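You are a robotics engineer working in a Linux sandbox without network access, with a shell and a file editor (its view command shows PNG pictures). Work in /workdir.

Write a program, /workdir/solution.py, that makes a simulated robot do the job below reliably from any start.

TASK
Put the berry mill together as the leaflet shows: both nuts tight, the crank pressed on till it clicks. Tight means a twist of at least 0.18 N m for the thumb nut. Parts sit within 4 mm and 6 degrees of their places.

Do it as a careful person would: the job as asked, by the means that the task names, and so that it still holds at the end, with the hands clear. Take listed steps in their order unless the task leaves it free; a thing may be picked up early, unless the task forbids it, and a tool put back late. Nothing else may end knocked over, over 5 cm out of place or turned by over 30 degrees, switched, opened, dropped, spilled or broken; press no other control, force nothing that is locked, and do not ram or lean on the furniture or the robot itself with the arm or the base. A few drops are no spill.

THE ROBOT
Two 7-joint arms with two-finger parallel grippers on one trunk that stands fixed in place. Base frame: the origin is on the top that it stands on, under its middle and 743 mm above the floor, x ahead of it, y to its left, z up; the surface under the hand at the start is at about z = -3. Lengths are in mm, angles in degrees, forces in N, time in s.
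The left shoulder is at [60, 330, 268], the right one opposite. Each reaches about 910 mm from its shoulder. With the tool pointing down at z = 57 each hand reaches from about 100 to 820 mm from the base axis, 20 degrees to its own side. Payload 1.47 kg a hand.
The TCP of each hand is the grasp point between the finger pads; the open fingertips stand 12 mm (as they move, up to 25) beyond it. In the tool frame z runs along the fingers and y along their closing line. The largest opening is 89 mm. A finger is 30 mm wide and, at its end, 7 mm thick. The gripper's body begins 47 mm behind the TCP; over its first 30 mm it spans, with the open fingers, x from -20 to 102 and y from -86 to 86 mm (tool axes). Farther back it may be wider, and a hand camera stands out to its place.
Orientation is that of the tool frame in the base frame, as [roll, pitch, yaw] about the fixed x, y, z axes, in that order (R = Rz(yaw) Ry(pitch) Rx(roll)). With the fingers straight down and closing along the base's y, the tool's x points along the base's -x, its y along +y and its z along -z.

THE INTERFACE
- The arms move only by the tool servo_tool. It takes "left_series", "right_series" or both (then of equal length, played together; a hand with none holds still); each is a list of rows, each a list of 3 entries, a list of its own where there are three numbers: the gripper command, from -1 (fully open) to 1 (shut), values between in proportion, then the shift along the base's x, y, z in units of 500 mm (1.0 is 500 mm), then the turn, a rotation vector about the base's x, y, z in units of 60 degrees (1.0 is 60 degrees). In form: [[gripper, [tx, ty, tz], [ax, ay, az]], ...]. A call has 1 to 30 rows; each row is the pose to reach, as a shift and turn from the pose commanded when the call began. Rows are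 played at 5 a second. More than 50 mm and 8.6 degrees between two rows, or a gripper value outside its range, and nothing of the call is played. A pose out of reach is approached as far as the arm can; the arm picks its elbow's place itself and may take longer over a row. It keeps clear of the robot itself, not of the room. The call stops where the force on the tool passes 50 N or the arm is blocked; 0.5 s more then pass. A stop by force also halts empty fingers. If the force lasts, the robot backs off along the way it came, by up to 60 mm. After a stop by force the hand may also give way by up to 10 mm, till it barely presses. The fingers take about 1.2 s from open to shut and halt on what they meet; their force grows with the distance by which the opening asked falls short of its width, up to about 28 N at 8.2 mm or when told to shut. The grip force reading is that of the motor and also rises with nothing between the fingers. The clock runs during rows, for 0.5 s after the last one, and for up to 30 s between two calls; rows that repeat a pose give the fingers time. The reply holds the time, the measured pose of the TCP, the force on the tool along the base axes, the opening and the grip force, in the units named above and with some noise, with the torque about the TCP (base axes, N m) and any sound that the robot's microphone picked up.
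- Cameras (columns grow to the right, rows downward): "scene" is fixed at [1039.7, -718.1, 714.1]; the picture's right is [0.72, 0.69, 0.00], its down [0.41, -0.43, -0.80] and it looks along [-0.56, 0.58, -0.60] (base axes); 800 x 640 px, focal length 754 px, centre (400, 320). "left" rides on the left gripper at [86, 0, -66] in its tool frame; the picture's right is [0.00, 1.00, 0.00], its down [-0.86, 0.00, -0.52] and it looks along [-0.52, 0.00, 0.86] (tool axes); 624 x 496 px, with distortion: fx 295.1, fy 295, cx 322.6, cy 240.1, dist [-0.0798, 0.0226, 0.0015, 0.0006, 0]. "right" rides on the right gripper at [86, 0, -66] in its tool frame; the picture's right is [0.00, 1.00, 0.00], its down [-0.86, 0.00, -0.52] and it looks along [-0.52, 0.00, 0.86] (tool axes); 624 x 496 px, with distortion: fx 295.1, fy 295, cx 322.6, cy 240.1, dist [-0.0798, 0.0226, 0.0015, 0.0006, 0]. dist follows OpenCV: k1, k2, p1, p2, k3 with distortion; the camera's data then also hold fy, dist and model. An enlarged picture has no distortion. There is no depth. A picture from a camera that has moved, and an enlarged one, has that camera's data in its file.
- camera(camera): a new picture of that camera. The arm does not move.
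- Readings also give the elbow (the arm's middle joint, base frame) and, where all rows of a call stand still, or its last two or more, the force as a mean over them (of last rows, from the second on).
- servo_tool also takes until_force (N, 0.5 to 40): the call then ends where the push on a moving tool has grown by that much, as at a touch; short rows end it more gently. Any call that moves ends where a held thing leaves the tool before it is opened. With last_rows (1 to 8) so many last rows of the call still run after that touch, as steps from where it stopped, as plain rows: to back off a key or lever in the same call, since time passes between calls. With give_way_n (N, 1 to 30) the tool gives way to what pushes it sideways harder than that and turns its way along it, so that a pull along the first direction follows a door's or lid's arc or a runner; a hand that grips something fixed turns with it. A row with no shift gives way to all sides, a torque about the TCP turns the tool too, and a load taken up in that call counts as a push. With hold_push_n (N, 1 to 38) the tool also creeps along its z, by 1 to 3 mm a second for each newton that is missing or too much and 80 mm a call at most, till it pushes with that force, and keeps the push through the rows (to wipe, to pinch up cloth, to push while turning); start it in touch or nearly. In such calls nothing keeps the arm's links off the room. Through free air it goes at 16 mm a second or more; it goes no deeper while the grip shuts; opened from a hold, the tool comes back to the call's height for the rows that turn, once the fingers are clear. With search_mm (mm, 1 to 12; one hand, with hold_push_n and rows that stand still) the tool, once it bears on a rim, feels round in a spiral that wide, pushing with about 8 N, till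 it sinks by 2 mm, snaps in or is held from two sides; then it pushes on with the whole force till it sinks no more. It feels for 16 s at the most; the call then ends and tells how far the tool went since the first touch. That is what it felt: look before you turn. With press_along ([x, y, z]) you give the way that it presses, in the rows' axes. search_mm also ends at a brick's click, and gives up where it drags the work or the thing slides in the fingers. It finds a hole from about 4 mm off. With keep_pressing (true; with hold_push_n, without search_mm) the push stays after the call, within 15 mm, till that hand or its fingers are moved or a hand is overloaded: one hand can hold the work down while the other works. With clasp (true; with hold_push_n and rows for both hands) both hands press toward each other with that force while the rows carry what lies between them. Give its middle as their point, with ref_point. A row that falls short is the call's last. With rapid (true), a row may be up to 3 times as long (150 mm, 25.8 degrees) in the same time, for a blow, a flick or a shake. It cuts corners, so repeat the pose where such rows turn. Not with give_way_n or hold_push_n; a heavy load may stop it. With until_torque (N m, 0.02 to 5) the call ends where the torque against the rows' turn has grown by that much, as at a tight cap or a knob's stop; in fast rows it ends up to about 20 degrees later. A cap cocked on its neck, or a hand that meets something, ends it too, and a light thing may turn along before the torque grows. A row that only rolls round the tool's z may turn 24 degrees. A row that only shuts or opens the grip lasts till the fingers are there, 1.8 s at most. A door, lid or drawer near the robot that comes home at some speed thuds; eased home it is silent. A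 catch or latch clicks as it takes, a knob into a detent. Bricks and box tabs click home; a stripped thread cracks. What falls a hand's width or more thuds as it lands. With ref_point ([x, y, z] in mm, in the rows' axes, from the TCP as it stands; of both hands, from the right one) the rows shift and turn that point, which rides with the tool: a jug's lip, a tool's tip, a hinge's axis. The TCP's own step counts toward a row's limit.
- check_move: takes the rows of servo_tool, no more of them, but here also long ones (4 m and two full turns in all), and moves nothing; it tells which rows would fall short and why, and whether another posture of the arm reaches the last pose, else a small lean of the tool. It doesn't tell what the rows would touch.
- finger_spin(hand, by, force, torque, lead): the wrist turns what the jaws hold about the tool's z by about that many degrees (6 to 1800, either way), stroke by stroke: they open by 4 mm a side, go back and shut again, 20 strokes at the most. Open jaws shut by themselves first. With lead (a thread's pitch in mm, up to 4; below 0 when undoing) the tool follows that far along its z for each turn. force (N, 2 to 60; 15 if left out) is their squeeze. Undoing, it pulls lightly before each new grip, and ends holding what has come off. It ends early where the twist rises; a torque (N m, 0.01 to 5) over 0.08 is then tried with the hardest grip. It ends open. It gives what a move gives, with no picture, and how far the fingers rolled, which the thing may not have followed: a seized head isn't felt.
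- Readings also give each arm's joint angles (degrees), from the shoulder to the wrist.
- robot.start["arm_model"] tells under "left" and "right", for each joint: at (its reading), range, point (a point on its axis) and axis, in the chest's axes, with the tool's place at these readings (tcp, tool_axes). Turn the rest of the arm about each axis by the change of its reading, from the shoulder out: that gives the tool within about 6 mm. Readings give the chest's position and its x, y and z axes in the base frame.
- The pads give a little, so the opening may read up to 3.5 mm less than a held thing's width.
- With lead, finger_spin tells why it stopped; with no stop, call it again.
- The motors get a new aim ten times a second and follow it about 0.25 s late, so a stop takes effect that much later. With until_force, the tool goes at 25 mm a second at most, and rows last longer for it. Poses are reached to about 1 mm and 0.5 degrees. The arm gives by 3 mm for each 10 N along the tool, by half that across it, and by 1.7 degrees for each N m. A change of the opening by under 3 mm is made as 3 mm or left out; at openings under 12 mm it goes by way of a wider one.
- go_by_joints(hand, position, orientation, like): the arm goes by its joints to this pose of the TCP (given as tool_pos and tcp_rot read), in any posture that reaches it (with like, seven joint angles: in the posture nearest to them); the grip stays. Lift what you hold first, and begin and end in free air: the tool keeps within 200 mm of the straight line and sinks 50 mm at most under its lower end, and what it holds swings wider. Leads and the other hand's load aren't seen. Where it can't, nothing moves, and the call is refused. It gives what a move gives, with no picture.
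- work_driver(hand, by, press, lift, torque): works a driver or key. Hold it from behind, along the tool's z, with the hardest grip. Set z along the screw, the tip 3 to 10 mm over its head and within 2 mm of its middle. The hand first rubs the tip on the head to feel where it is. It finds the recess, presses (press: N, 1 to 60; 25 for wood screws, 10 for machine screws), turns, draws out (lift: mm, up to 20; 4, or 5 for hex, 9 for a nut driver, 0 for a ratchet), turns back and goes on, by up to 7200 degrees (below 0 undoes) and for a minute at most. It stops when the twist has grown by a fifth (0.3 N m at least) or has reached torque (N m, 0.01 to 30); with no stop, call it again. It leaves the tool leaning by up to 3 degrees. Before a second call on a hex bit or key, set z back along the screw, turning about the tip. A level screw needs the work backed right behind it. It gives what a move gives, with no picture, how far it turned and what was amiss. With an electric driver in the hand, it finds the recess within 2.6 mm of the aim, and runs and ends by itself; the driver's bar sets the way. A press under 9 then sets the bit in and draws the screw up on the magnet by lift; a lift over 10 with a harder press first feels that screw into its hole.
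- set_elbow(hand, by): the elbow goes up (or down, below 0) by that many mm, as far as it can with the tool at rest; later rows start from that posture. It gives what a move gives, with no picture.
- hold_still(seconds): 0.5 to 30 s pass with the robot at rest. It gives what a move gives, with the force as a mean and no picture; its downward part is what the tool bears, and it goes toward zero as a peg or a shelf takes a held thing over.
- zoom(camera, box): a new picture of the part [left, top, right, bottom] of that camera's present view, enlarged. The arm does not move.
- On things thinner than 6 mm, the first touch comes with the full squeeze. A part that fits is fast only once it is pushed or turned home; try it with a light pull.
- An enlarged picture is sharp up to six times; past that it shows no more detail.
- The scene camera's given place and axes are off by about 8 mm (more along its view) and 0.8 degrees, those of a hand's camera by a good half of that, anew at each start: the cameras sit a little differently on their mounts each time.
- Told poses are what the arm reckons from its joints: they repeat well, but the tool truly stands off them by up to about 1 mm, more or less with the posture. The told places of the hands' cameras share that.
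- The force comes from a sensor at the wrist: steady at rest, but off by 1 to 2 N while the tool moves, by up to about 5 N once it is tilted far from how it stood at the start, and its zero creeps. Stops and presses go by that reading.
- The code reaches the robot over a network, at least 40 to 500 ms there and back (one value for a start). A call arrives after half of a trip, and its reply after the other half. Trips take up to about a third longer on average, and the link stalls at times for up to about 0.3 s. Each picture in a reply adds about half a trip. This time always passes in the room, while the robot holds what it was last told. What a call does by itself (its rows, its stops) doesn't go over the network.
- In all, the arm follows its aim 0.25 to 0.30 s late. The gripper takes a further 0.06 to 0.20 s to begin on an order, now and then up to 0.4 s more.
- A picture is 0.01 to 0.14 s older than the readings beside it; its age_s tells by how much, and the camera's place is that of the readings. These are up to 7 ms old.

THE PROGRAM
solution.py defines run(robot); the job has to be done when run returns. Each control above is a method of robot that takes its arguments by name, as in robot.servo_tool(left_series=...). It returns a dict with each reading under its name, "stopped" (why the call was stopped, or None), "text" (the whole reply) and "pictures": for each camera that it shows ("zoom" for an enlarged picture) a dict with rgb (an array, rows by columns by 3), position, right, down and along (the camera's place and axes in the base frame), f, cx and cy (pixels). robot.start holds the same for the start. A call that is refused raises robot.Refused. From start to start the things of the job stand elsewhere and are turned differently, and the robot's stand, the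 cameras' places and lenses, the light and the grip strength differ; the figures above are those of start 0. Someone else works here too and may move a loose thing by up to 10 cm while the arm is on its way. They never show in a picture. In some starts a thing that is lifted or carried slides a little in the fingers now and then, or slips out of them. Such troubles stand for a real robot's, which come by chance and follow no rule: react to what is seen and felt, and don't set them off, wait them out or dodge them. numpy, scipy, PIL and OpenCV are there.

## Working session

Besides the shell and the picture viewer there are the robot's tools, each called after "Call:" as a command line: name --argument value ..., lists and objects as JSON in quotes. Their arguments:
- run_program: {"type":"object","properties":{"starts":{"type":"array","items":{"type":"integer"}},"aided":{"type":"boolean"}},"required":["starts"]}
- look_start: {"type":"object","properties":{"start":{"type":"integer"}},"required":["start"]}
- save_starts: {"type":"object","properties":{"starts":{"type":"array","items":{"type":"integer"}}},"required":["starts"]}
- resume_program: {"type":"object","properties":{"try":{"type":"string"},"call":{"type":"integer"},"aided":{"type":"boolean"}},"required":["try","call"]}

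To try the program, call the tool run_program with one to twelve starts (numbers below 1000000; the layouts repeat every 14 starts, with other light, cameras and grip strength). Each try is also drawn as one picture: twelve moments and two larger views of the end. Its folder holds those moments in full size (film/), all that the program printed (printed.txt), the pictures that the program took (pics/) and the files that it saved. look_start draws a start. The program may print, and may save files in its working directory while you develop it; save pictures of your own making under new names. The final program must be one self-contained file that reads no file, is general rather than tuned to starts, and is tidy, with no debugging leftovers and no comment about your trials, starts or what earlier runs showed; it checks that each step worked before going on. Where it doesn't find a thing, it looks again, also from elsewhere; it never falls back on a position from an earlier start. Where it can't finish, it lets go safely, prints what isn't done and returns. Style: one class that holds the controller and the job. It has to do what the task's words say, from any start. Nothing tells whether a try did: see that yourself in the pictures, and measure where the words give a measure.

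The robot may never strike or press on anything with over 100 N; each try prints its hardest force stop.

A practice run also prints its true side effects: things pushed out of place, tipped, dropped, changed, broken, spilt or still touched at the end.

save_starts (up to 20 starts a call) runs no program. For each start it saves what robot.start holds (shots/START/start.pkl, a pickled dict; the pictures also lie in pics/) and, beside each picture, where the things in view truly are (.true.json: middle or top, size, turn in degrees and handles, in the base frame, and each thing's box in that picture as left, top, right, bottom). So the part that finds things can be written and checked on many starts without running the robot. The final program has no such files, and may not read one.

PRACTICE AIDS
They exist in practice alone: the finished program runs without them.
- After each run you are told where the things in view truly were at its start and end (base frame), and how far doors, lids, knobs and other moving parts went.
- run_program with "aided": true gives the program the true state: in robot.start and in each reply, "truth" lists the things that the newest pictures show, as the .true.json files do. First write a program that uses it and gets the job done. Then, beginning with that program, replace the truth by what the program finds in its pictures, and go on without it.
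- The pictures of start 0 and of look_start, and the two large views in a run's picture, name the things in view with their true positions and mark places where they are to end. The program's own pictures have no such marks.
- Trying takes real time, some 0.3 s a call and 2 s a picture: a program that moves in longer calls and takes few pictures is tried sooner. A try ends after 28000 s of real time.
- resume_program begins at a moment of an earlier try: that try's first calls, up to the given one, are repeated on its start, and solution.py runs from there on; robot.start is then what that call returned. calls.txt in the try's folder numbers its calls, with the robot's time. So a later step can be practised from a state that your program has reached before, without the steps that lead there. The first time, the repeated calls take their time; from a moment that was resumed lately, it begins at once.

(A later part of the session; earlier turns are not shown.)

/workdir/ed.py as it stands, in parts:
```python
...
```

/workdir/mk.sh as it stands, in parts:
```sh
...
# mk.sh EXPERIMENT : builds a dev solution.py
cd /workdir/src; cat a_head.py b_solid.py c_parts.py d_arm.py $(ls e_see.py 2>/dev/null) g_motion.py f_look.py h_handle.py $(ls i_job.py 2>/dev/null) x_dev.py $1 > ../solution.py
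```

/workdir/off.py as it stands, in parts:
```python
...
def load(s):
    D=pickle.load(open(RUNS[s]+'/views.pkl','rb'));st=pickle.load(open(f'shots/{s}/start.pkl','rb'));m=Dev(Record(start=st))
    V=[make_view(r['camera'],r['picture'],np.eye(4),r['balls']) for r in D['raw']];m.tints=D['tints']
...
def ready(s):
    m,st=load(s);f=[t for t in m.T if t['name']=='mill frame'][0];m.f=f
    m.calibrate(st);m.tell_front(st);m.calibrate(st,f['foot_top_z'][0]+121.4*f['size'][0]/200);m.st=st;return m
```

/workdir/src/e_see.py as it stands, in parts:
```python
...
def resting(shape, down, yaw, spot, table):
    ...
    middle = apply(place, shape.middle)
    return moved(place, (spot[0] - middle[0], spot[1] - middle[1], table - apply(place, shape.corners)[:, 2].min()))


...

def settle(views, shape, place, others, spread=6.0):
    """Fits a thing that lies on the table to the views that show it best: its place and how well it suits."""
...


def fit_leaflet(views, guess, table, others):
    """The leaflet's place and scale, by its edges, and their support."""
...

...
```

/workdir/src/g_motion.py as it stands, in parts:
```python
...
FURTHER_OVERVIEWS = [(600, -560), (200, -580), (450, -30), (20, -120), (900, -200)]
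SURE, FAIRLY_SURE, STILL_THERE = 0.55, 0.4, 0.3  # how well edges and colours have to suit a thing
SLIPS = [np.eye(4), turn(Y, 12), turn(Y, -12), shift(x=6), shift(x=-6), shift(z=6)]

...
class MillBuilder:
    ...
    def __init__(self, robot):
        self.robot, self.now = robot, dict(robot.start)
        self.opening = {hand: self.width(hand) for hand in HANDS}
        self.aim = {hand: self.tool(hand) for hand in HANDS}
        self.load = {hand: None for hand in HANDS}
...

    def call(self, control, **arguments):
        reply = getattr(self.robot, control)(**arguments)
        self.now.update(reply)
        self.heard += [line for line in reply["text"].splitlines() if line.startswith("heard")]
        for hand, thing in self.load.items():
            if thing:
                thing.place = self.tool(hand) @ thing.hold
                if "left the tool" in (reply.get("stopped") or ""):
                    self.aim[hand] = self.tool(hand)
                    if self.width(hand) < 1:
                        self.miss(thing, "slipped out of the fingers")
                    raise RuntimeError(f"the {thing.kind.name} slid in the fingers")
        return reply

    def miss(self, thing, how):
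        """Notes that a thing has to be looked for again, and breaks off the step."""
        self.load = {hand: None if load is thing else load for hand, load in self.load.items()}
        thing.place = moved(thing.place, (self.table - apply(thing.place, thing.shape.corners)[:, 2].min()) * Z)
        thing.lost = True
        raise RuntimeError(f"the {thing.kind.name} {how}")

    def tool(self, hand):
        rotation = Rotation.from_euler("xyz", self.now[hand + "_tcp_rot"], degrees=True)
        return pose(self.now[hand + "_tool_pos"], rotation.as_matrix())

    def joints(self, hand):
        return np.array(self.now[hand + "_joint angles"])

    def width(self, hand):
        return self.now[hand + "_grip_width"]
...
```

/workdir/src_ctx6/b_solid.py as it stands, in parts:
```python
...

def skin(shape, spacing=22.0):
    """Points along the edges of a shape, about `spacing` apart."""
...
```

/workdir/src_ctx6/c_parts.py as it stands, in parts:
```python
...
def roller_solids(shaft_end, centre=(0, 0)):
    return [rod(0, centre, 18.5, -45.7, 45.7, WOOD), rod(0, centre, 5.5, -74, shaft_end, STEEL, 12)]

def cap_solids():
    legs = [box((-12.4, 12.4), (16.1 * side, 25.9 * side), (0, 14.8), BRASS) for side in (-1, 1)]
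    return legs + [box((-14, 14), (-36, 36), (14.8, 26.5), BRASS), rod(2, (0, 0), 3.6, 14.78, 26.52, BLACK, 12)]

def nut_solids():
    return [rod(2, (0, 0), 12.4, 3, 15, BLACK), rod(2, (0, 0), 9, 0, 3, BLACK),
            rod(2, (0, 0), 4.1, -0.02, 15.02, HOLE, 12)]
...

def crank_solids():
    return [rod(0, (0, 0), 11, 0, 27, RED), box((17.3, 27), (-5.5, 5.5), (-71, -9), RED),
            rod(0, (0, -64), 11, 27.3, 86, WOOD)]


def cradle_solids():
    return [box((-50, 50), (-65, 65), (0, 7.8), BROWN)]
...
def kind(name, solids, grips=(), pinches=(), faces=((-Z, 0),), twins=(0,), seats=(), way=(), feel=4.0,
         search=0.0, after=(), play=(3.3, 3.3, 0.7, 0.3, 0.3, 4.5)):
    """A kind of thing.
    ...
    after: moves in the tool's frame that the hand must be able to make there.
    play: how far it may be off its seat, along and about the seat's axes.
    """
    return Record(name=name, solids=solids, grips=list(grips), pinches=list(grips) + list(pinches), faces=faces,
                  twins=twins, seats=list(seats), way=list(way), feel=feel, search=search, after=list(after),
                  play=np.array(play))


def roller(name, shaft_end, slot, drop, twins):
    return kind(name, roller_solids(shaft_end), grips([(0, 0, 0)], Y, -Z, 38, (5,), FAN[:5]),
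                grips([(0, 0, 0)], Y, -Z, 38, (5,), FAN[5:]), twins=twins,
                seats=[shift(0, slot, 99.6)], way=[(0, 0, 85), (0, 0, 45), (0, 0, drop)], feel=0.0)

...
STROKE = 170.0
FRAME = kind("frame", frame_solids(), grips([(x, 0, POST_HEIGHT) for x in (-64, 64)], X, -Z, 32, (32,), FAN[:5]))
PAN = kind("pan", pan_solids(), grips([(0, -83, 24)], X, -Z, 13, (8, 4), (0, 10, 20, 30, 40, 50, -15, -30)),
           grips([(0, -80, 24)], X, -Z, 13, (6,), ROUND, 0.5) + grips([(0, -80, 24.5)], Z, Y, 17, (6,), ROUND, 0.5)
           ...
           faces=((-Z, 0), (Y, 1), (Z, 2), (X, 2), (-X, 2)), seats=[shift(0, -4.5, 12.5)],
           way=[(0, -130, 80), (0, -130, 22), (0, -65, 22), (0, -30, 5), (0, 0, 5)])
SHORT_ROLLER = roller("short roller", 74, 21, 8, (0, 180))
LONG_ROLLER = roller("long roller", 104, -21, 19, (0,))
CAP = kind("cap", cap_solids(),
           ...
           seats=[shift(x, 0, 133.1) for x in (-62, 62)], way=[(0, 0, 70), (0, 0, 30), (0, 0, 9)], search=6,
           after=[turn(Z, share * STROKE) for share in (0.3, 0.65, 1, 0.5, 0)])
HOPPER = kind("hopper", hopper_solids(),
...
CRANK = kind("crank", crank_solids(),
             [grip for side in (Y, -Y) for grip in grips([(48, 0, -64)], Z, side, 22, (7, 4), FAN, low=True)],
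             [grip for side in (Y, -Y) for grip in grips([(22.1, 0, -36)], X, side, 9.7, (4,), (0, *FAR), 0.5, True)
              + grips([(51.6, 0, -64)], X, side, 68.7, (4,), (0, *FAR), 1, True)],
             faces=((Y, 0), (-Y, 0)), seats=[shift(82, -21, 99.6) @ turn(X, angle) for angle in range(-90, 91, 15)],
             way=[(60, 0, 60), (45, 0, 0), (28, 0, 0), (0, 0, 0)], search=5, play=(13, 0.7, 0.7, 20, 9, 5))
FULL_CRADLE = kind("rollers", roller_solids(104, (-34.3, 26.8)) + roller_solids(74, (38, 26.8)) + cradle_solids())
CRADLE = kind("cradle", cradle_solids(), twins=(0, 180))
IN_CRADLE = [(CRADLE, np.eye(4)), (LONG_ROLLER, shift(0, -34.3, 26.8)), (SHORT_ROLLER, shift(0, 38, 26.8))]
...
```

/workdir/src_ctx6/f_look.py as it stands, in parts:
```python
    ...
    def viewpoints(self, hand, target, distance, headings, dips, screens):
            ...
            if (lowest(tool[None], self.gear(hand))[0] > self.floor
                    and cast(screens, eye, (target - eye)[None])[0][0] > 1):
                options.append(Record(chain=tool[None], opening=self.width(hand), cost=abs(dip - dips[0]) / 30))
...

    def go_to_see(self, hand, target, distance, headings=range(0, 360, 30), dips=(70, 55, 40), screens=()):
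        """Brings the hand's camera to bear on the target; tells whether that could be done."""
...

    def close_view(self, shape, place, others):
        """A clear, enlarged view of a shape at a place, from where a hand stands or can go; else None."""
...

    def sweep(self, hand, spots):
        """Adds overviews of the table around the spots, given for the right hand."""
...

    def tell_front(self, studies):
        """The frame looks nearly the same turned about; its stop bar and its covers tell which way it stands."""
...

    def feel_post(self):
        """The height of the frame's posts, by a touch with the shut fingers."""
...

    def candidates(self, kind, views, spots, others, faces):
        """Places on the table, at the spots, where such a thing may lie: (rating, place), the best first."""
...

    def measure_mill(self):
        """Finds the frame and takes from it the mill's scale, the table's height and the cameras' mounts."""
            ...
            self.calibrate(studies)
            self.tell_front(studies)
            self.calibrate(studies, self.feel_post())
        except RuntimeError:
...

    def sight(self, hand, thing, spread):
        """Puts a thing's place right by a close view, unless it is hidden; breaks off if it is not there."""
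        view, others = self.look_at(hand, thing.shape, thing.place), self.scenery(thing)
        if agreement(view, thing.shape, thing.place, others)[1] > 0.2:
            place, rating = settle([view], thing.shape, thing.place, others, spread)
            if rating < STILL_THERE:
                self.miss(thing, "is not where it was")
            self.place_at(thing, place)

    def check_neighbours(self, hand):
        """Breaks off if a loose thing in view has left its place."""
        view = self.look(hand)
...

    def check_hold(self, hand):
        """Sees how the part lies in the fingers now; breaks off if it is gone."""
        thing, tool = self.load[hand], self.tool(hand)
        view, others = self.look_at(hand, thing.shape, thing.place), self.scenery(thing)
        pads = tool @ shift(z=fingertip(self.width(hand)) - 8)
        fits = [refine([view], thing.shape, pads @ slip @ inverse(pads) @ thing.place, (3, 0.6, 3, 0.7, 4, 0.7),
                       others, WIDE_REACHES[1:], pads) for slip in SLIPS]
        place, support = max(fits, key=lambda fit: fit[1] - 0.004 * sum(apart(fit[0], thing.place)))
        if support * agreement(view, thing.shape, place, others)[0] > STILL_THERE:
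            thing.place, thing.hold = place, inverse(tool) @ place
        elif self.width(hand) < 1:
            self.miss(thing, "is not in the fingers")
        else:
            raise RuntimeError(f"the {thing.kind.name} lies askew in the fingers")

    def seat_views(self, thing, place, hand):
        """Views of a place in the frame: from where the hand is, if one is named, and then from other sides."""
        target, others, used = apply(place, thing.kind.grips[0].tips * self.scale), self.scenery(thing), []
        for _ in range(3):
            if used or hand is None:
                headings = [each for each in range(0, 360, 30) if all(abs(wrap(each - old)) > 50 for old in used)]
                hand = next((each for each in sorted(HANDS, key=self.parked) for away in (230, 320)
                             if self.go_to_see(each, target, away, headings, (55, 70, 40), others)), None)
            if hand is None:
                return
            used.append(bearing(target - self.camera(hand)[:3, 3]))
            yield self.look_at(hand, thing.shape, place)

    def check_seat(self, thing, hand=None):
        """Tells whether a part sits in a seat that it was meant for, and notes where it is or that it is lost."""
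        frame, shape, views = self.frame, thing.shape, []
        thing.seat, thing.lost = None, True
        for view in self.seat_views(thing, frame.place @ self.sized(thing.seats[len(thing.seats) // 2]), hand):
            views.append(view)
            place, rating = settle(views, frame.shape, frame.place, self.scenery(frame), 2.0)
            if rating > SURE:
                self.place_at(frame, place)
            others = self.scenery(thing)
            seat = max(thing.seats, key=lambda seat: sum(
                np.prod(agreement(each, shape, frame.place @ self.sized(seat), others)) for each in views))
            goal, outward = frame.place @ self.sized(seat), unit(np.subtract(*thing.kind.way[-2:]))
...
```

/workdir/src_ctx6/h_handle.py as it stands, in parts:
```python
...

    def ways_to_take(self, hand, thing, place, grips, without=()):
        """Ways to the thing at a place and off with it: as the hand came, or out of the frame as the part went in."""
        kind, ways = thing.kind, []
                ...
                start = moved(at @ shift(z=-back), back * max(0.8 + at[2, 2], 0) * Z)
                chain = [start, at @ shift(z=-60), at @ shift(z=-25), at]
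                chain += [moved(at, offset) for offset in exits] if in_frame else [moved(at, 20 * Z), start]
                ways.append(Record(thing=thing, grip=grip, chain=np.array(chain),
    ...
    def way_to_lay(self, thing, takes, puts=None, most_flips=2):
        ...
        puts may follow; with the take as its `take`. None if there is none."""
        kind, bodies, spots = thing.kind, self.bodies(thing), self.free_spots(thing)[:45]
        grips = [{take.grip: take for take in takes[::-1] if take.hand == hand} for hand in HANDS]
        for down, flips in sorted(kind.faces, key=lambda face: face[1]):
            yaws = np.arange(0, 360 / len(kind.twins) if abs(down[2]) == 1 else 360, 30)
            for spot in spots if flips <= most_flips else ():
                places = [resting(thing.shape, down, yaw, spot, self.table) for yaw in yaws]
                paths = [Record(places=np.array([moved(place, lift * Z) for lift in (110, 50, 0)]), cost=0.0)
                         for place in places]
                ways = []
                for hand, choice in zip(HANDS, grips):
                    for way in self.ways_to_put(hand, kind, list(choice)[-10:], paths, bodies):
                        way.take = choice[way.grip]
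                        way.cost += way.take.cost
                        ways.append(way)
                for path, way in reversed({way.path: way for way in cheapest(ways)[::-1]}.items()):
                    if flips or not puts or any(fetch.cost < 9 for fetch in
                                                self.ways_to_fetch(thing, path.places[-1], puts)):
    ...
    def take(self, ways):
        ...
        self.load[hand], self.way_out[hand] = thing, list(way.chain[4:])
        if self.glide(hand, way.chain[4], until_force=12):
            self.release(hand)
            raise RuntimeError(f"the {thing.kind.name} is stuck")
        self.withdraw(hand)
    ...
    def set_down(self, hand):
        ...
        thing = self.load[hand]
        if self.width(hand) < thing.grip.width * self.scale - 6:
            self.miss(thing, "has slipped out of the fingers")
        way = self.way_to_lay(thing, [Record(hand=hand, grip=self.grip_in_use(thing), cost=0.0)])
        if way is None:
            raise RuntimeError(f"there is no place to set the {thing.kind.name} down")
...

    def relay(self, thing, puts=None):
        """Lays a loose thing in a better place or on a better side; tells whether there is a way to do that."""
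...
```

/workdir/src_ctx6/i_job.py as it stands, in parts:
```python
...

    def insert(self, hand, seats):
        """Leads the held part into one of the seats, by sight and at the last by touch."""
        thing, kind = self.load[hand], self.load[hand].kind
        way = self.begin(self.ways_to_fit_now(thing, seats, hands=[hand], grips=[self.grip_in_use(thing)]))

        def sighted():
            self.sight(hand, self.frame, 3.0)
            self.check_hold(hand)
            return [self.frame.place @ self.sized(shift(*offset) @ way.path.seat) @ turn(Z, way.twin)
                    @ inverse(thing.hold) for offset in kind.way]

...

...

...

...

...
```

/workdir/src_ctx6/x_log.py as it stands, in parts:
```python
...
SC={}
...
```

```bash
cd /workdir && cat > /tmp/e2.py <<'E'
from ed import *
# ---- parts
sub('c_parts','rod(0, centre, 18.5, -45.7, 45.7, WOOD)','rod(0, centre, 18.2, -45.1, 45.1, WOOD)')
sub('c_parts','box((-14, 14), (-36, 36), (14.8, 26.5), BRASS)','box((-13.85, 13.85), (-35.65, 35.65), (14.8, 26.5), BRASS)')
sub('c_parts','rod(2, (0, 0), 12.4, 3, 15, BLACK)','rod(2, (0, 0), 12.25, 3, 15, BLACK)')
between('c_parts','def crank_solids','def cradle_solids','''def crank_solids():
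    return [rod(0, (0, 0), 10.8, 0.3, 27, RED), box((17.3, 27), (-5.4, 5.4), (-70.3, -9), RED),
            rod(0, (0, -63.4), 10.8, 27.3, 85.3, WOOD)]


''')
sub('c_parts','(48, 0, -64)','(48, 0, -63.4)');sub('c_parts','(51.6, 0, -64)','(51.3, 0, -63.4)')
sub('c_parts','search=0.0, after=(), play=(3.3, 3.3, 0.7, 0.3, 0.3, 4.5)):','search=0.0, after=(), play=(3.3, 3.3, 0.7, 0.3, 0.3, 4.5), marks=()):')
sub('c_parts','''along and about the seat's axes.
''','''along and about the seat's axes.
    marks: the solids that tell it from itself turned about.
''')
sub('c_parts','play=np.array(play))','play=np.array(play), marks=marks)')
between('c_parts','def roller(name','FAN = ','''def roller(name, shaft_end, slot, drop, **more):
    return kind(name, roller_solids(shaft_end), grips([(0, 0, 0)], Y, -Z, 38, (7,), FAN[:5]),
                grips([(0, 0, 0)], Y, -Z, 38, (5,), FAN[5:])
                + grips([(x, 0, 0) for x in (-20, 0, 20)], Y, -Z, 38, (2,), FAN[:5], 1.5),
                seats=[shift(0, slot, 99.6)], way=[(0, 0, 85), (0, 0, 45), (0, 0, drop)], feel=0.0, **more)


''')
sub('c_parts','roller("short roller", 74, 21, 8, (0, 180))','roller("short roller", 74, 21, 10, twins=(0, 180))')
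sub('c_parts','roller("long roller", 104, -21, 19, (0,))','roller("long roller", 104, -21, 21, marks=[rod(0, (0, 0), 5.5, 80, 104, STEEL, 12)])')
sub('c_parts','(0, -30, 5), (0, 0, 5)])','(0, -30, 5), (0, 0, 5)], marks=pan_solids()[-1:])')
sub('c_parts','''FAN[:5]))
PAN =''','''FAN[:5]),
             marks=FRAME_MARKS)
PAN =''')
sub('c_parts',' + cradle_solids())\n',' + cradle_solids(),\n                   marks=[rod(0, (-34.3, 26.8), 5.5, 80, 104, STEEL, 12)])\n')
sub('c_parts','(0.3, 0.65, 1, 0.5, 0)])','(0.3, 0.65, 1, 0.5, 0)], play=(3.3, 3.3, 9, 0.3, 0.3, 30))')
# ---- seeing
between('e_see','def settle(','def fit_leaflet','''def suitability(views, shape, place, others):
    """How well the colours suit the shape at the place, over all that the views show of it."""
    suits, shown = np.array([agreement(view, shape, place, others) for view in views]).T
    return (suits @ shown) / (shown.sum() + 0.01)


def settle(views, shape, place, others, spread=6.0, level=True):
    """Fits a thing to the views that show it best: how well it suits, and its place.
    A level thing keeps its height and its tilt."""
    middle = apply(place, shape.middle)
    worth = np.array([agreement(view, shape, place, others)[1] * view.f / np.linalg.norm(middle - view.place[:3, 3])
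                      * (1.0 if view.camera in HANDS else 0.2) for view in views])
    views = [views[i] for i in np.argsort(-worth)[:4] if worth[i] > 0.3 * worth.max()]
    if not views:
        return Record(rating=0.0, place=place)
    reaches = [reach for reach in WIDE_REACHES if reach <= max(worth.max() * spread * 1.5, 4)] + [2]
    spreads = (spread, spread, 0.3, 0.2, 0.2, spread) if level else np.full(6, spread)
    place, support = refine(views, shape, place, spreads, others, reaches)
    return Record(rating=support * suitability(views, shape, place, others), place=place)


def best_of(fits, margin=0.0):
    """The best of the fits; the first, unless another beats it by the margin."""
    fits = list(fits)
    return max(fits, key=lambda fit: fit.rating + margin * (fit is fits[0]), default=Record(rating=0.0, place=None))


def track(views, shape, place, others, spread):
    """Fits a thing near the place where it was; where that suits poorly, also from places round about."""
    fit = settle(views, shape, place, others, spread)
    offsets = circle(5, sides=6) if fit.rating < 0.6 else ()
    return best_of([fit] + [settle(views, shape, moved(place, (x, y, 0)), others, spread) for x, y in offsets], 0.1)


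def perch(views, shape, place, others):
    """Fits a thing that the first view shows at the place, but that may lie higher and askew on something."""
    ray = views[0].place[:3, 3] - apply(place, shape.middle)
    fits = [settle(views, shape, moved(place, lift * ray / ray[2]), others, 10, level=False) for lift in (3, 10, 18, 30)]
    again = settle(views, shape, best_of(fits).place, others, 10, level=False)
    return best_of([settle(views, shape, place, others), again] + fits, 0.12)


''')
# ---- class start
between('g_motion','    def call(self','    def tool(self','''    def call(self, control, **arguments):
        reply = getattr(self.robot, control)(**arguments)
        self.now.update(reply)
        self.heard += [line for line in reply["text"].splitlines() if line.startswith("heard")]
        for hand, thing in self.load.items():
            if thing:
                thing.place = self.tool(hand) @ thing.hold
                if "left the tool" in (reply.get("stopped") or ""):
                    self.aim[hand] = self.tool(hand)
                    self.feel_hold(hand)
                    raise RuntimeError(f"the {thing.kind.name} slid in the fingers")
        return reply

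    def feel_hold(self, hand):
        """Breaks off if the fingers have closed too far to be holding their part."""
        thing = self.load[hand]
        if self.width(hand) < max(thing.grip.width * self.scale - 6, 0.3):
            self.miss(thing, "has slipped out of the fingers")

    def miss(self, thing, how):
        """Notes that a thing has to be looked for again, first on what is beneath it, and breaks off the step."""
        self.load = {hand: None if load is thing else load for hand, load in self.load.items()}
        middle = apply(thing.place, thing.shape.middle)
        ground = middle[2] - cast(self.bodies(thing), middle, -Z[None])[0][0]
        thing.place = moved(thing.place, min(max(ground, self.table) - bottom(thing.shape, thing.place), 0) * Z)
        thing.lost = True
        raise RuntimeError(f"the {thing.kind.name} {how}")

''')
sub('b_solid','def skin(','''def bottom(shape, place):
    return apply(place, shape.corners)[:, 2].min()


def skin(''')
sub('b_solid','owner\n\n\n\ndef','owner\n\n\ndef')
sub('e_see','table - apply(place, shape.corners)[:, 2].min()))','table - bottom(shape, place)))')
# ---- looking
sub('f_look','(target - eye)[None])[0][0] > 1):','(target - eye)[None])[0][0] > 0.92):')
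between('f_look','    def close_view(','    def sweep(','''    def hand_facing(self, shape, place, others):
        """A hand whose camera has a clear, close view of the shape at the place as it stands, or None."""
        for hand in HANDS:
            ray = apply(place, shape.middle) - self.camera(hand)[:3, 3]
            if (np.linalg.norm(ray) < 480 and unit(ray)[2] < -0.7 and unit(ray) @ self.camera(hand)[:3, 2] > 0.75
                    and agreement(self.look_at(hand, shape, place), shape, place, others)[1] > 0.97):
                return hand
        return None

    def go_round(self, target, distance, dips, screens, hand=None):
        """Yields a hand that sees the target, each time from another side; one that is named first stays put."""
        used = []
        for _ in range(3):
            if used or hand is None:
                headings = [each for each in range(0, 360, 30) if all(abs(wrap(each - old)) > 55 for old in used)]
                hands = sorted(HANDS, key=lambda each: np.linalg.norm(target - shoulder(each)) + 500 * self.parked(each))
                hand = next((each for each in hands for more in (0, 60, 140)
                             if self.go_to_see(each, target, distance + more, headings, dips, screens)), None)
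            if hand is None:
                return
            used.append(bearing(target - self.camera(hand)[:3, 3]))
            dips = LOW_DIPS
            yield hand

''')
sub('f_look','dips=(70, 55, 40), screens','dips=STEEP_DIPS, screens')
sub('g_motion','SURE, FAIRLY','STEEP_DIPS, LOW_DIPS = (70, 55, 40), (55, 70, 40)  # angles below level to look at, the liked one first\nSURE, FAIRLY')
between('f_look','    def tell_front','    def feel_post','')
between('f_look','    def candidates(','    def measure_mill','''    def right_way_round(self, kind, views, place):
        """Some things look nearly the same turned about; their marks tell which way they lie."""
        if not kind.marks:
            return place
        marks, shape = build(kind.marks, self.scale), build(kind.solids, self.scale)
        return max((place, settle(views, shape, place @ turn(Z, 180), (), 3.0).place), key=lambda each: refine(
            views, marks, each, np.full(6, 0.3), [(shape, each)], (3, 2))[1])

    def candidates(self, kind, view, spot, level, faces, masks):
        """Fits of such a thing to the view, near the spot and lying on each of the faces, the best first."""
        shape, fits = build(kind.solids, self.scale), []
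        for down, flips in faces:
            score, place = search([view], kind, shape, down, level, spot, masks)
            if score > 0.25:
                fit = settle([view], shape, place, self.scenery())
                fits.append(Record(rating=fit.rating * score ** 0.3, place=fit.place, flips=flips))
        return sorted(fits, key=lambda fit: -fit.rating)

    def guesses(self, kind, faces, refuted=()):
        """Places where the overviews show something like a thing of the kind, one for each spot, the best first."""
        shape, others, found = build(kind.solids, self.scale), self.scenery(), []
        level = self.table + shape.middle[2] - shape.corners[:, 2].min()
        for spot in likely_spots(self.views, shape, others, (400, 0, level), 800):
            room = body_gaps(spot[None, None], [0.0], others)[0]
            if (len(found) < 7 and inside(self.outline, spot) > 0 and room > 6
                    and all(np.linalg.norm(spot - each) > 20 for each in refuted)):
                found.append(best_of(fit for view in nearest_views(self.views, spot, others)
                                     for fit in self.candidates(kind, view, spot, self.table, faces, others)))
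                found[-1].rating *= min(1, 0.4 + room / 40)
        return [fit.place for fit in sorted(found, key=lambda fit: -fit.rating) if fit.rating > 0]

    def examine(self, kind, guess, disturbed):
        """Fits such a thing to a close view of a guessed place; to views from two sides if it may lie anyhow."""
        shape, others, views, fits = build(kind.solids, self.scale), self.scenery(), [], []
        middle, level = apply(guess, shape.middle), bottom(shape, guess)
        masks = [body for body in others if not disturbed or body[0].stuff[0] in (shape.stuff[0], ROBOT)]
        for hand in self.go_round(middle, 240 + shape.radius, STEEP_DIPS, others, self.hand_facing(shape, guess, others)):
            views.append(self.look_at(hand, shape, fits[0].place if fits else guess))
            if fits:
                fits = [best_of(perch(views, shape, fit.place, others) for fit in fits)]
                break
            fits = [fit for fit in self.candidates(kind, views[0], middle, level, kind.faces, masks) if fit.rating > 0.12]
            if not fits or fits[0].rating > SURE and not (disturbed or fits[0].flips):
                break
        best = best_of(fits)
        if best.rating > FAIRLY_SURE:
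            best.place = self.right_way_round(kind, views, best.place)
        return best

    def find(self, kind, last=None):
        """The place of a thing of the kind that is not yet known, or that is lost since it was at the last place."""
        shape, disturbed = build(kind.solids, self.scale), last is not None
        sweeps = [(hand, [last[:2, 3] * (1, SIDE[hand])]) for hand in sorted(HANDS, key=self.parked) if disturbed]
        sweeps += [(hand, spots) for spots in (OVERVIEWS, FURTHER_OVERVIEWS) for hand in HANDS]
        fits, refuted = [], []
        for hand, spots in [(None, [])] + sweeps:
            self.sweep(hand, spots)
            faces = [face for face in kind.faces if disturbed or hand or not face[1]]
            guesses = self.guesses(kind, faces, refuted)[:3]
            refuted += [apply(guess, shape.middle) for guess in guesses]
            for guess in guesses[:1] + [last] * (disturbed and hand is None) + guesses[1:]:
                fits.append(self.examine(kind, guess, disturbed))
                if fits[-1].rating > SURE:
                    return fits[-1].place
            if hand and best_of(fits).rating > FAIRLY_SURE:
                return best_of(fits).place
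        raise RuntimeError(f"the {kind.name} is not to be seen")

    def find_part(self, kind):
        place = self.find(kind)
        for part, offset in IN_CRADLE if kind is FULL_CRADLE else [(kind, np.eye(4))]:
            self.add(part, place @ self.sized(offset))

    def find_again(self, thing):
        """Looks for a thing that is not where it was believed to be."""
        last = thing.place
        if thing.seats and np.linalg.norm((last - self.frame.place)[:2, 3]) < 110:
            self.check_seat(thing)
            if not thing.lost:
                return
        for part in self.mill() if thing is self.frame else ():
            part.lost = True
        self.views = [self.look(camera) for camera in CAMERAS]
        place = self.find(thing.kind, last)
        if thing is self.frame and apart(place, last)[1] > 90:
            place = place @ turn(Z, 180)
        self.place_at(thing, place)

    def look_around(self):
        self.views = [self.look(camera) for camera in CAMERAS[::-1]]
        self.find_room()
        for hand in HANDS[::-1]:
            self.sweep(hand, OVERVIEWS)
        self.find_room()

    def survey(self):
        """Finds the room, the frame and the loose parts, and calibrates the cameras on the way."""
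        self.persist(self.look_around, attempts=2)
        self.floor = 150.0
        self.frame = self.add(FRAME, np.eye(4), seat=np.eye(4))
        self.persist(self.measure_mill, attempts=4)
        self.find_room()
        for kind in (HOPPER, PAN, FULL_CRADLE, CRANK, CAP, CAP, NUT, NUT):
            self.persist(self.find_part, kind, attempts=2)
        self.views, self.floor = [], self.table + 105

''')
sub('f_look','            self.tell_front(studies)\n','            self.frame.place = self.right_way_round(FRAME, studies, self.frame.place)\n')
between('f_look','    def sight(','    def check_neighbours','''    def sight(self, hand, thing, spread):
        """Puts a thing's place right by a close view, unless it is hidden; breaks off if it is not there."""
        view, others = self.look_at(hand, thing.shape, thing.place), self.scenery(thing)
        shown = agreement(view, thing.shape, thing.place, others)[1]
        fit = track([view], thing.shape, thing.place, others, spread)
        if shown > 0.2 and fit.rating < STILL_THERE:
            self.miss(thing, "is not where it was")
        if shown > 0.2 or shown > 0.08 and fit.rating > SURE:
            self.place_at(thing, fit.place)

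''')
between('f_look','    def check_hold(',None,'''    def check_hold(self, hand):
        """Sees how the part lies in the fingers now; breaks off if it is gone."""
        thing, tool = self.load[hand], self.tool(hand)
        view, others = self.look_at(hand, thing.shape, thing.place), self.scenery(thing)
        pads = tool @ shift(z=fingertip(self.width(hand)) - 8)
        fits = [refine([view], thing.shape, pads @ slip @ inverse(pads) @ thing.place, (3, 0.6, 3, 0.7, 4, 0.7),
                       others, WIDE_REACHES[1:], pads) for slip in SLIPS]
        place, support = max(fits, key=lambda fit: fit[1] - 0.004 * sum(apart(fit[0], thing.place)))
        if support * suitability([view], thing.shape, place, others) < STILL_THERE:
            self.feel_hold(hand)
            raise RuntimeError(f"the {thing.kind.name} lies askew in the fingers")
        thing.place, thing.hold = place, inverse(tool) @ place

    def note_seated(self, thing):
        thing.seat = inverse(self.frame.place) @ thing.place
        thing.seat[:3, 3] /= self.scale

    def check_seat(self, thing, hand=None):
        """Tells whether a part sits in a seat that it was meant for, and notes where it is or that it is lost."""
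        frame, kind, shape, views = self.frame, thing.kind, thing.shape, []
        thing.seat, thing.lost = None, True
        meant = frame.place @ self.sized(thing.seats[len(thing.seats) // 2])
        outward = unit(np.subtract(*kind.way[-2:])) * kind.play[:3]
        for camera in self.go_round(apply(meant, kind.grips[0].tips * self.scale), 230, LOW_DIPS, self.scenery(), hand):
            views.append(self.look_at(camera, shape, meant))
            fit = track(views, frame.shape, frame.place, self.scenery(frame), 2.0)
            if fit.rating > SURE:
                self.place_at(frame, fit.place)
            others = self.scenery(thing)
            goal = max((frame.place @ self.sized(seat) for seat in thing.seats), key=lambda goal: sum(
                np.prod(agreement(view, shape, goal, others)) for view in views))
            snug = [refine(views, shape, goal @ pose(share * outward), kind.play, others, WIDE_REACHES[2:], goal)
                    for share in (0, 0.4, 0.8)]
            free = [refine(views, shape, moved(goal, lift * Z), (4, 4, 4, 5, 5, 5), others, WIDE_REACHES)
                    for lift in (0, 10, 20)]
            place, support = max(snug + [(place, support - 0.1) for place, support in free], key=lambda fit: fit[1])
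            thing.lost = support * suitability(views, shape, place, others) < STILL_THERE
            if not thing.lost:
                thing.place = place
                if (abs(gap(np.eye(4), inverse(goal) @ place)) < np.maximum(kind.play, 3)).all():
                    self.note_seated(thing)
                    return True
        return False
''')
sub('g_motion','SLIPS = [np.eye(4), turn(Y, 12), turn(Y, -12), shift(x=6), shift(x=-6), shift(z=6)]','SLIPS = [turn(Y, angle) for angle in (0, 6, -6, 13, -13)] + [shift(x=6), shift(x=-6), shift(z=6)]')
# ---- handling
sub('h_handle','''    def ways_to_take(self, hand, thing, place, grips, without=()):
        """Ways to the thing at a place and off with it: as the hand came, or out of the frame as the part went in."""''','''    def ways_to_take(self, hand, thing, place, grips, without=(), after=()):
        """Ways to the thing at a place and off with it: as the hand came, or out of the frame as the part went in."""''')
sub('h_handle','chain = [start, at @ shift(z=-60), at @ shift(z=-25), at]\n','chain = [start, at @ shift(z=-60), at @ shift(z=-25), at] + [at @ move for move in after]\n')
between('h_handle','        kind, bodies, spots = thing.kind, self.bodies(thing), self.free_spots','                for path, way in reversed','''        kind, bodies, spots = thing.kind, self.bodies(thing), self.free_spots(thing)[:45]
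        takes = {(take.hand, take.grip): take for take in takes[::-1]}
        for down, flips in sorted(kind.faces, key=lambda face: face[1]):
            yaws = np.arange(0, 360 / len(kind.twins) if abs(down[2]) == 1 else 360, 30)
            handy = sorted(takes.values(), key=lambda take: take.cost - 4 * max(
                self.hold_of(take.grip, twin)[:3, 2] @ down for twin in kind.twins))
            for spot in spots if flips <= most_flips else ():
                places = [resting(thing.shape, down, yaw, spot, self.table) for yaw in yaws]
                paths = [Record(places=np.array([moved(place, lift * Z) for lift in (110, 50, 0)]), cost=0.0)
                         for place in places]
                ways = [way for hand in HANDS for way in self.ways_to_put(
                    hand, kind, [take.grip for take in handy if take.hand == hand][:12], paths, bodies)]
                for way in ways:
                    way.take = takes[way.hand, way.grip]
                    way.cost += way.take.cost
''')
sub('h_handle','''        if self.width(hand) < thing.grip.width * self.scale - 6:
            self.miss(thing, "has slipped out of the fingers")
        way = self.way_to_lay(thing, [Record(hand=hand, grip=self.grip_in_use(thing), cost=0.0)])
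''','''        self.feel_hold(hand)
        way = self.way_to_lay(thing, [Record(hand=hand, grip=self.grip_in_use(thing), cost=0.0),
                                      Record(hand=hand, grip=thing.grip, cost=5.0)])
''')
sub('h_handle','''    def relay(self''','''    def lower(self, hand):
        """Where no better way is left: lowers what the hand holds till it rests on something, and lets go."""
        if self.load[hand]:
            self.touch(hand, moved(self.aim[hand], (self.table - self.aim[hand][2, 3]) * Z), force=4)
            self.release(hand)

    def relay(self''')
# ---- job
between('i_job','    def insert(','    def press_crank','''    def insert(self, hand, seats):
        """Leads the held part into one of the seats, by sight and at the last by touch."""
        thing, kind = self.load[hand], self.load[hand].kind
        way = self.begin(way for grip in (self.grip_in_use(thing), thing.grip)
                         for way in self.ways_to_fit_now(thing, seats, hands=[hand], grips=[grip]))

        def sighted():
            self.sight(hand, self.frame, 3.0)
            self.check_hold(hand)
            return [self.frame.place @ self.sized(shift(*offset) @ way.path.seat) @ turn(Z, way.twin)
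                    @ inverse(thing.hold) for offset in kind.way]

        chain = sighted()
        for _ in range(3):
            self.way_out[hand] = [chain[0]]
            self.glide(hand, chain[1], speed=70)
            chain = sighted()
            for step in range(1, len(chain) - 1):
                if self.touch(hand, chain[step], force=4):
                    break
                self.way_out[hand].insert(0, chain[step])
            else:
                if self.feel_in(hand, chain[-1], unit((chain[-1] - chain[-2])[:3, 3])):
                    return
            self.withdraw(hand)
        raise RuntimeError(f"the {kind.name} does not go into its seat")

    def feel_in(self, hand, goal, inward):
        """The last of a part's way, groping about if it stands on the seat's rim; tells whether it went in."""
        kind = self.load[hand].kind
        for push in (0, kind.search) if kind.search else (0,):
            self.touch(hand, moved(goal, kind.feel * inward), speed=12)
            if push:
                self.glide(hand, self.aim[hand], wait=3, hold_push_n=push, search_mm=4, press_along=inward.tolist())
            if (goal - self.unloaded(hand))[:3, 3] @ inward < 3 and (kind is not NUT or self.start_thread(hand)):
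                if kind is PAN:
                    self.touch(hand, moved(self.aim[hand], -10 * Z - 3 * inward), speed=8)
                    self.touch(hand, moved(self.aim[hand], 0.5 * Z + 5 * inward), speed=5)
                return True
        return False

    def start_thread(self, hand):
        """Gives the held nut half a turn on its stud; tells whether it then withstands a light pull."""
        start = self.aim[hand]
        self.glide(hand, start @ turn(Z, STROKE), speed=200, hold_push_n=3)
        self.glide(hand, self.aim[hand])
        if self.touch(hand, moved(self.aim[hand], 5 * Z), speed=8):
            return True
        self.glide(hand, moved(start, 5 * Z), speed=200)
        return False

    def fit(self, kind, seats):
        """Sets a part of the kind into one of the seats, unless one sits there; returns that part."""
        for part in self.mill():
            if part.seats is seats:
                return part
        hand = self.fetch(kind, seats)
        part, self.load[hand].seats = self.load[hand], seats
        self.insert(hand, seats)
        if kind is NUT:
            self.note_seated(part)
        self.release(hand)
        if kind is not NUT and not self.check_seat(part, hand):
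            raise RuntimeError(f"the {kind.name} is not in its seat")
        return part

    def tighten(self, nut):
        """Turns a nut down its stud, stroke by stroke, till it is tight on its cap."""
        way = self.begin(cheapest(way for hand in HANDS for way in self.ways_to_take(
            hand, nut, nut.place, NUT.grips, after=NUT.after)))
        self.reach_for(way)
        hand, start = way.hand, self.aim[way.hand]
        for _ in range(22):
            reply = self.call("finger_spin", hand=hand, by=STROKE, force=15, torque=NUT_TORQUE, lead=1.0)
            self.aim[hand], self.opening[hand] = self.tool(hand), self.width(hand)
            self.way_out[hand] = [self.aim[hand] @ shift(z=-60)]
            if "torque asked for" in (reply["stopped"] or ""):
                break
            start = pose((start[:3, 3] + self.aim[hand][:3, 3]) / 2, start[:3, :3])
            start[2, 3] = self.aim[hand][2, 3] - 0.2
            self.glide(hand, start @ turn(Z, STROKE / 2), start, speed=230)
        else:
            self.miss(nut, "does not get tight")
        self.withdraw(hand)
        self.check_seat(nut, hand)
        self.note_seated(nut)
        if nut.lost or nut.seat[2, 3] > nut.seats[0][2, 3] + 4:
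            raise RuntimeError("the nut is not down on its cap")

''')
between('i_job','    def persist(',None,'''    def persist(self, step, *arguments, attempts=10):
        """Does a step; after a mishap, frees the hands, finds what was lost and tries again."""
        for _ in range(attempts):
            try:
                self.free_hands()
                for thing in self.things:
                    if thing.lost:
                        self.find_again(thing)
                return step(*arguments)
            except self.mishaps as mishap:
                print(f"Trouble: {mishap}.")
        raise RuntimeError("a step keeps failing")

    def stand_clear(self):
        """Lets go of everything, safely, and folds the arms away."""
        for hand in HANDS:
            with contextlib.suppress(*self.mishaps):
                self.free_hands()
            with contextlib.suppress(*self.mishaps):
                self.lower(hand)
        for hand in [*self.rest] * 2:
            with contextlib.suppress(*self.mishaps):
                self.make_way_for(other(hand))

    def build_mill(self):
        to_do = [f"fitting the {kind.name}" for kind, _ in STEPS] + ["pressing the crank on"]
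        try:
            self.survey()
            self.persist(self.place_frame, attempts=5)
            for kind, seats in STEPS:
                part = self.persist(self.fit, kind, seats)
                if kind is NUT:
                    self.persist(self.tighten, part, attempts=4)
                to_do.pop(0)
            self.persist(self.press_crank, attempts=4)
            to_do.pop(0)
        except self.mishaps as trouble:
            print(f"Giving up: {trouble}.")
        finally:
            self.stand_clear()
            print("Not done: " + ", ".join(to_do) + "." if to_do else "The mill is put together.")
''')
sub('g_motion','''        self.robot, self.now = robot, dict(robot.start)
''','''        self.robot, self.now = robot, dict(robot.start)
        self.mishaps = (RuntimeError, ValueError, robot.Refused)
''')
E
PYTHONPATH=/workdir python /tmp/e2.py; cat t22.py; grep -A16 "== press" runs/025_start7/dev.txt | sed -E "s/q \[[^]]*\]//; s/\[\"stopped in row.*//" | cut -c1-190
```

```text
exec(open('off.py').read())
for s in map(int,sys.argv[1:]):
    m,st=load(s);out=[];t0=time.time()
    m.things=[];m.find_room();m.things=[m.frame];m.frame.lost=True
    f=[t for t in m.T if t['name']=='mill frame'][0]
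    g=m.guesses(FRAME,FRAME.faces);out.append(('fr',[(int(np.linalg.norm(p[:2,3]-f['centre'][:2])),int((bearing(p[:3,0])-f['yaw']+90)%180-90)) for p in g[:1]]))
    m=ready(s);m.find_room();t0=time.time()
    for kind,name in ((HOPPER,'wooden hopper'),(PAN,'juice pan'),(FULL_CRADLE,'roller cradle'),(CRANK,'crank'),(CAP,'bearing cap'),(CAP,'bearing cap'),(NUT,'thumb nut'),(NUT,'thumb nut')):
        T=[t for t in m.T if t['name']==name and 'used' not in t];sh=build(kind.solids,m.scale)
        if not T: continue
        g=m.guesses(kind,[f for f in kind.faces if not f[1]])
        d=[min(np.linalg.norm(apply(p,sh.middle)[:2]-t['centre'][:2]) for t in T) for p in g]
        out.append((kind.name[:3],[int(x) for x in d[:3]]))
        t=min(T,key=lambda t:np.linalg.norm(g[0][:2,3]-t['centre'][:2])) if g else T[0];t['used']=1
        for u in ([t] if kind is not FULL_CRADLE else [u for u in m.T if 'roller' in u['name']]): m.add(NAMES[u['name']],true_place(u,m.scale,0)[1])
    print(s,' '.join(f'{a}{b}' for a,b in out),'%.0fs'%(time.time()-t0))
== press_crank  | call 465 t 1163.2 real 1444 sim 1246 cpu 91
 . 466 servo   l [441.2, 210.5, 123.7] F [0.7, 0.3, 0.3] w 0.0   
 . 467 go_by   l [487.0, 173.1, 201.5] F [0.3, 0.2, 0.2] w 0.0  DEV12 
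 . 468 go_by   l [486.6, 172.9, 200.9] F [0.4, 0.2, 0.1] w 0.0  DEV12 
 . 469 go_by   l [486.6, 172.9, 201.0] F [0.5, 0.2, 0.2] w 0.0  DEV12 
begin left cost 0.2 open 0 z [ 0.   -0.01 -1.  ]
 . 470 servo   r [19.4, -562.6, 266.2] F [0.8, 0.0, 1.6] w 0.0   
 . 471 go_by   r [253.6, -374.7, 344.9] F [1.1, -0.3, 1.7] w 0.0   
 . 472 go_by   r [271.9, 44.5, 196.6] F [0.9, -0.4, 1.7] w 0.0  DEV6 
begin right cost 0.2 open 0 z [ 0.16 -0.21 -0.96]
 . 473 servo   r [280.6, 33.5, 155.7] F [1.3, -0.1, 1.6] w 0.0   
 . 474 servo {'until_f': 5}  r [287.5, 23.7, 112.0] F [1.1, 0.0, 1.5] w 0.0   
 . 475 servo {'until_f': 3.0} STOP r [299.1, 32.2, 112.3] F [0.4, -0.3, 1.4] w 0.0   
 . 476 servo {'until_f': 3.0} STOP r [299.1, 32.3, 112.3] F [0.5, -0.3, 1.5] w 0.0   
 . 477 servo   l [485.9, 172.4, 155.7] F [0.7, 0.4, 0.2] w 0.0   
 . 478 servo {'until_f': 5}  l [486.3, 172.4, 110.9] F [0.6, 0.2, 0.4] w 0.0   
 . 479 servo {'until_f': 3.0} STOP l [471.2, 160.9, 111.1] F [1.2, 0.8, 0.3] w 0.0   
```

```bash
cd /workdir && cat > /tmp/e3.py <<'E'
from ed import *
between('i_job','    def fit(self','    def tighten(','''    def put_in(self, kind, seats):
        """Sets a part of the kind into one of the seats; returns that part."""
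        hand = self.fetch(kind, seats)
        part, self.load[hand].seats = self.load[hand], seats
        self.insert(hand, seats)
        self.release(hand)
        if kind is NUT:
            self.note_seated(part)
        elif not self.check_seat(part, hand):
            raise RuntimeError(f"the {kind.name} is not in its seat")
        return part

''')
sub('i_job','    def press_crank','''    def fit(self, kind, seats):
        """Does what is left of one of the leaflet's steps."""
        part = next((part for part in self.mill() if part.seats is seats), None) or self.put_in(kind, seats)
        if kind is NUT:
            self.tighten(part)

    def press_crank''')
sub('i_job','''                part = self.persist(self.fit, kind, seats)
                if kind is NUT:
                    self.persist(self.tighten, part, attempts=4)
''','''                self.persist(self.fit, kind, seats)
''')
sub('h_handle','''        if self.glide(hand, way.chain[4], until_force=12):
            self.release(hand)
''','''        if self.glide(hand, way.chain[4], until_force=9):
            self.release(hand)
            if thing.kind is NUT and thing.seats:
                self.note_seated(thing)
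''')
between('x_log','    def seat_views','    def check_seat','''    def go_round(s,*a):
        for h in MillBuilder.go_round(s,*a):
            if getattr(s,'seating',None): t=s.seating;SC.clear()
            try: yield h
            finally:
                if getattr(s,'seating',None): print('seatview',s.keep('seat',t.kind,t.place,t.place,t),'lost',t.lost,s.off(t))
    def off(s,t): return gap(np.eye(4),inverse(s.frame.place@s.sized(t.seats[len(t.seats)//2]))@t.place).round(1)
''')
between('x_log','    def check_seat','    def check_neighbours','''    def check_seat(s,t,h=None):
        s.seating=t
        try: r=MillBuilder.check_seat(s,t,h)
        finally: s.seating=None
        print('check_seat',t.kind.name,'ok' if r else 'FAIL','sup',np.round(SC.get('sup',[]),2).tolist()[-6:],'off',s.off(t),s.err(t.kind,t.place));return r
''')
between('x_log','    def candidates','    def stamp','''    def candidates(s,kind,view,spot,*a):
        r=MillBuilder.candidates(s,kind,view,spot,*a)
        if view not in s.views: print('close',s.keep('close',kind,pose(spot),r[0].place if r else pose(spot),level=a[0]),kind.name,[(round(float(x.rating),2),x.flips) for x in r[:4]],s.err(kind,r[0].place) if r else spot.round())
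        return r
    def examine(s,kind,guess,d):
        r=MillBuilder.examine(s,kind,guess,d)
        if r.place is not None and (d or r.rating<SURE): print('examine',s.keep('exam',kind,guess,r.place),kind.name,'%.2f'%r.rating,s.err(kind,r.place),'up',r.place[2,:3].round(2),'bottom %.1f'%(bottom(build(kind.solids,s.scale),r.place)-s.table))
        return r
    def start_thread(s,h): r=MillBuilder.start_thread(s,h);print('thread',r);return r
''')
sub('x_log',"'cpu',int(time.process_time()))","'cpu',int(time.process_time()),'MB',resource.getrusage(0).ru_maxrss//1024)")
sub('x_log','import traceback','import traceback,resource,sys')
between('x_log','    def persist','    def calibrate','''    def dump(s):
        st={k:v for k,v in s.__dict__.items() if k not in('robot','now','views','lastraw','mishaps')};st['now']={k:v for k,v in s.now.items() if k!='pictures'}
        os.makedirs('st',exist_ok=True);Pk(open(f'st/{getattr(s,"ncall",0)}.pkl','wb')).dump((st,{c:{k:(v if k!='rgb' else np.zeros(v.shape[:2]+(0,))) for k,v in p.items()} for c,p in s.robot.start['pictures'].items()}))
    def persist(s,step,*a,**k):
        s.tstep=s.now['time_s']
        if step.__name__ not in('find_part','look_around'): s.stamp(step.__name__,a[0].name if a else '');s.dump()
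        return MillBuilder.persist(s,step,*a,**k)
''')
sub('x_log','''            for k in KINDS.values():
''','''            for k in KINDS.values():
''')
sub('x_log','''        if type(o) is Record:
''','''        if type(o) is list:
            for i,(k,se) in enumerate(STEPS):
                if o is se: return ('s',i)
        if type(o) is Record:
''')
sub('x_log',"return Record if p[0]=='R' else","return Record if p[0]=='R' else STEPS[p[1]][1] if p[0]=='s' else")
between('x_log','def run(robot)',None,'''_print=print;M=[]
def print(*a):
    _print(*a)
    if M and str(a[0]).startswith('Trouble'):
        M[0].dump()
        if not isinstance(sys.exception(),RuntimeError): _print(traceback.format_exc())
def run(robot):
    m=Log(robot);m.t0=time.time();M.append(m)
    try: m.build_mill()
    except Exception: print(traceback.format_exc());builtins.print('CRASH')
    m.stamp('end')
''')
sub('x_log',"if s.now['time_s']-getattr(s,'tstep',0)>520: raise TimeoutError('step too long')","if s.now['time_s']-getattr(s,'tstep',0)>900: s.tstep=s.now['time_s'];raise TimeoutError('step too long')")
E
PYTHONPATH=/workdir python /tmp/e3.py
cat > src/x_chaos.py <<'E'

class Log(Log):
    def tighten(s,nut): pass
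    def press_crank(s): pass
    def check_hold(s,h):
        t=s.load[h]
        if not hasattr(t,'dropped'):
            t.dropped=1;rng=np.random.default_rng(int(abs(s.aim[h][0,3])*10));a=s.aim[h]
            most=6 if 'roller' in t.kind.name else 20 if t.kind in(PAN,HOPPER) else 35
            goal=a@nudge(np.r_[0,0,0,rng.uniform(-most,most,2),rng.uniform(-25,25)]);goal=moved(goal,np.r_[rng.uniform(-15,15,2),-rng.uniform(0,25)])
            if s.free_ways(h,[Record(chain=goal[None],opening=s.width(h)+8,cost=0.)],s.bodies()): s.glide(h,goal,until_force=8)
            print('CHAOS',t.kind.name);s.load[h]=None;s.set_grip(h,min(s.width(h)+10,89));s.glide(h,a);s.miss(t,'was dropped')
        return super().check_hold(h)
E
sed -i 's/x_dev.py \$1/x_dev.py "$@"/' mk.sh
sed -i 's/m.tell_front(st)/m.frame.place=m.right_way_round(FRAME,st,m.frame.place)/' off.py
python - <<'E'
s=open('/workdir/t22.py').read()
s=s.replace("m=ready(s);m.find_room();t0=time.time()","m=ready(s);m.find_room();t0=time.time();out.append(('yaw',int(wrap(bearing(m.frame.place[:3,0])-f['yaw']))))")
open('/workdir/t22.py','w').write(s)
s=open('/workdir/dry.py').read()
s=s.replace("    def press_crank","    def start_thread(s,h): MillBuilder.start_thread(s,h);return True\n    def press_crank")
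open('/workdir/dry.py','w').write(s)
s=open('/workdir/off.py').read().replace("Record(start=st)","Record(start=st,Refused=KeyError)")
open('/workdir/off.py','w').write(s)
E
./mk.sh x_log.py; export OMP_NUM_THREADS=1 OPENBLAS_NUM_THREADS=1; (python t22.py 14 1 4 5 6 & python t22.py 7 10 11 12 13; wait) 2>&1 | tail -20; python t33.py 0 & python t33.py 1; wait; python t34.py | grep -v h0 | cut -c1-100
```

```text
14 fr[(1, 1)] yaw0 hop[0, 682] pan[2, 622, 463] rol[13, 669, 1024] cra[1, 277, 474] cap[0, 1, 414] cap[1, 715, 736] nut[0, 1, 227] nut[1, 227, 522] 13s
7 fr[(5, 0)] yaw0 hop[0, 1079, 623] pan[0, 807, 794] rol[15, 573, 224] cra[0, 449, 405] cap[0, 0, 758] cap[0, 758, 738] nut[2, 1, 569] nut[1, 330, 569] 13s
1 fr[(3, -1)] yaw0 hop[1, 725, 376] pan[3, 312, 504] rol[14, 396] cra[2, 231, 471] cap[1, 1, 308] cap[1, 308, 656] nut[1, 1, 382] nut[1, 382, 305] 11s
10 fr[(4, 0)] yaw0 hop[0, 398, 971] pan[2, 1107, 501] rol[13, 722] cra[1, 443, 371] cap[0, 0, 940] cap[0, 946, 819] nut[1, 1, 194] nut[1, 536, 583] 12s
4 fr[(6, 0)] yaw0 hop[0, 731, 377] pan[0, 548, 796] rol[9, 1022, 773] cra[0, 519, 541] cap[0, 1, 867] cap[1, 867, 839] nut[2, 2, 402] nut[2, 391, 402] 12s
11 fr[(3, 0)] yaw0 hop[2, 709, 981] pan[0, 756, 768] rol[13, 415, 275] cra[1, 513, 651] cap[0, 1, 975] cap[1, 1173, 1104] nut[1, 1, 191] nut[1, 553, 547] 13s
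5 fr[(7, 0)] yaw0 hop[0, 1173, 754] pan[0, 830, 492] rol[15, 469, 659] cra[1, 192, 462] cap[0, 0, 691] cap[0, 691, 663] nut[1, 0, 288] nut[0, 416, 398] 13s
12 fr[(2, 0)] yaw0 hop[1, 692] pan[0, 870, 882] rol[14, 1006] cra[0, 487, 734] cap[0, 1, 271] cap[1, 271, 1064] nut[1, 1, 264] nut[1, 355, 337] 12s
6 fr[(5, 0)] yaw0 hop[0, 1277, 1242] pan[4, 867, 548] rol[17, 1076] cra[2, 345, 463] cap[3, 0, 308] cap[0, 308, 534] nut[2, 2, 687] nut[2, 687, 210] 12s
13 fr[(3, 0)] yaw0 hop[2, 737, 97] pan[1, 540, 350] rol[14, 1046, 392] cra[0, 522, 467] cap[0, 1, 798] cap[1, 1128, 1186] nut[1, 0, 473] nut[0, 473, 463] 12s
pan
   h1 [ 0.2  0.1  1.4 -0.1  0.3  0. ] [1.4 0.6 1.7 0.3 1.3 0.2] dsup ok pct [0. 0. 0.] slid [0. 0. 0
short roller
   h1 [ 0.6  0.   0.9 -0.  -0.1 -0. ] [0.9 0.6 1.4 0.1 1.9 0.4] dsup ok pct [0. 0. 0.] slid []
long roller
   h1 [-0.   0.1  2.2 -0.  -1.5 -0. ] [1.5 0.7 1.1 0.1 0.6 0.3] dsup ok pct [0. 0. 0.] slid [0. 0.]
cap
   h1 [-0.3 -0.   1.  -0.1 -0.4  0. ] [0.6 0.6 1.  0.1 0.5 0.1] dsup ok pct [0. 0. 0.] slid []
nut
   h1 [-0.5 -0.1  1.2  0.   0.1 -0. ] [0.8 0.5 1.1 0.1 1.1 0.1] dsup ok pct [0. 0. 0.] slid []
hopper
   h1 [-0.1 -0.1  1.4 -0.3 -0.1  0.1] [0.6 0.7 0.5 0.3 0.2 0.2] dsup ok pct [0. 0. 0.] slid [0. 0. 0
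crank
   h1 [-0.  -0.6  1.1 -0.4 -0.5  0.2] [0.9 0.5 1.1 0.5 1.5 0.4] dsup ok pct [0. 0. 0.] slid []
```

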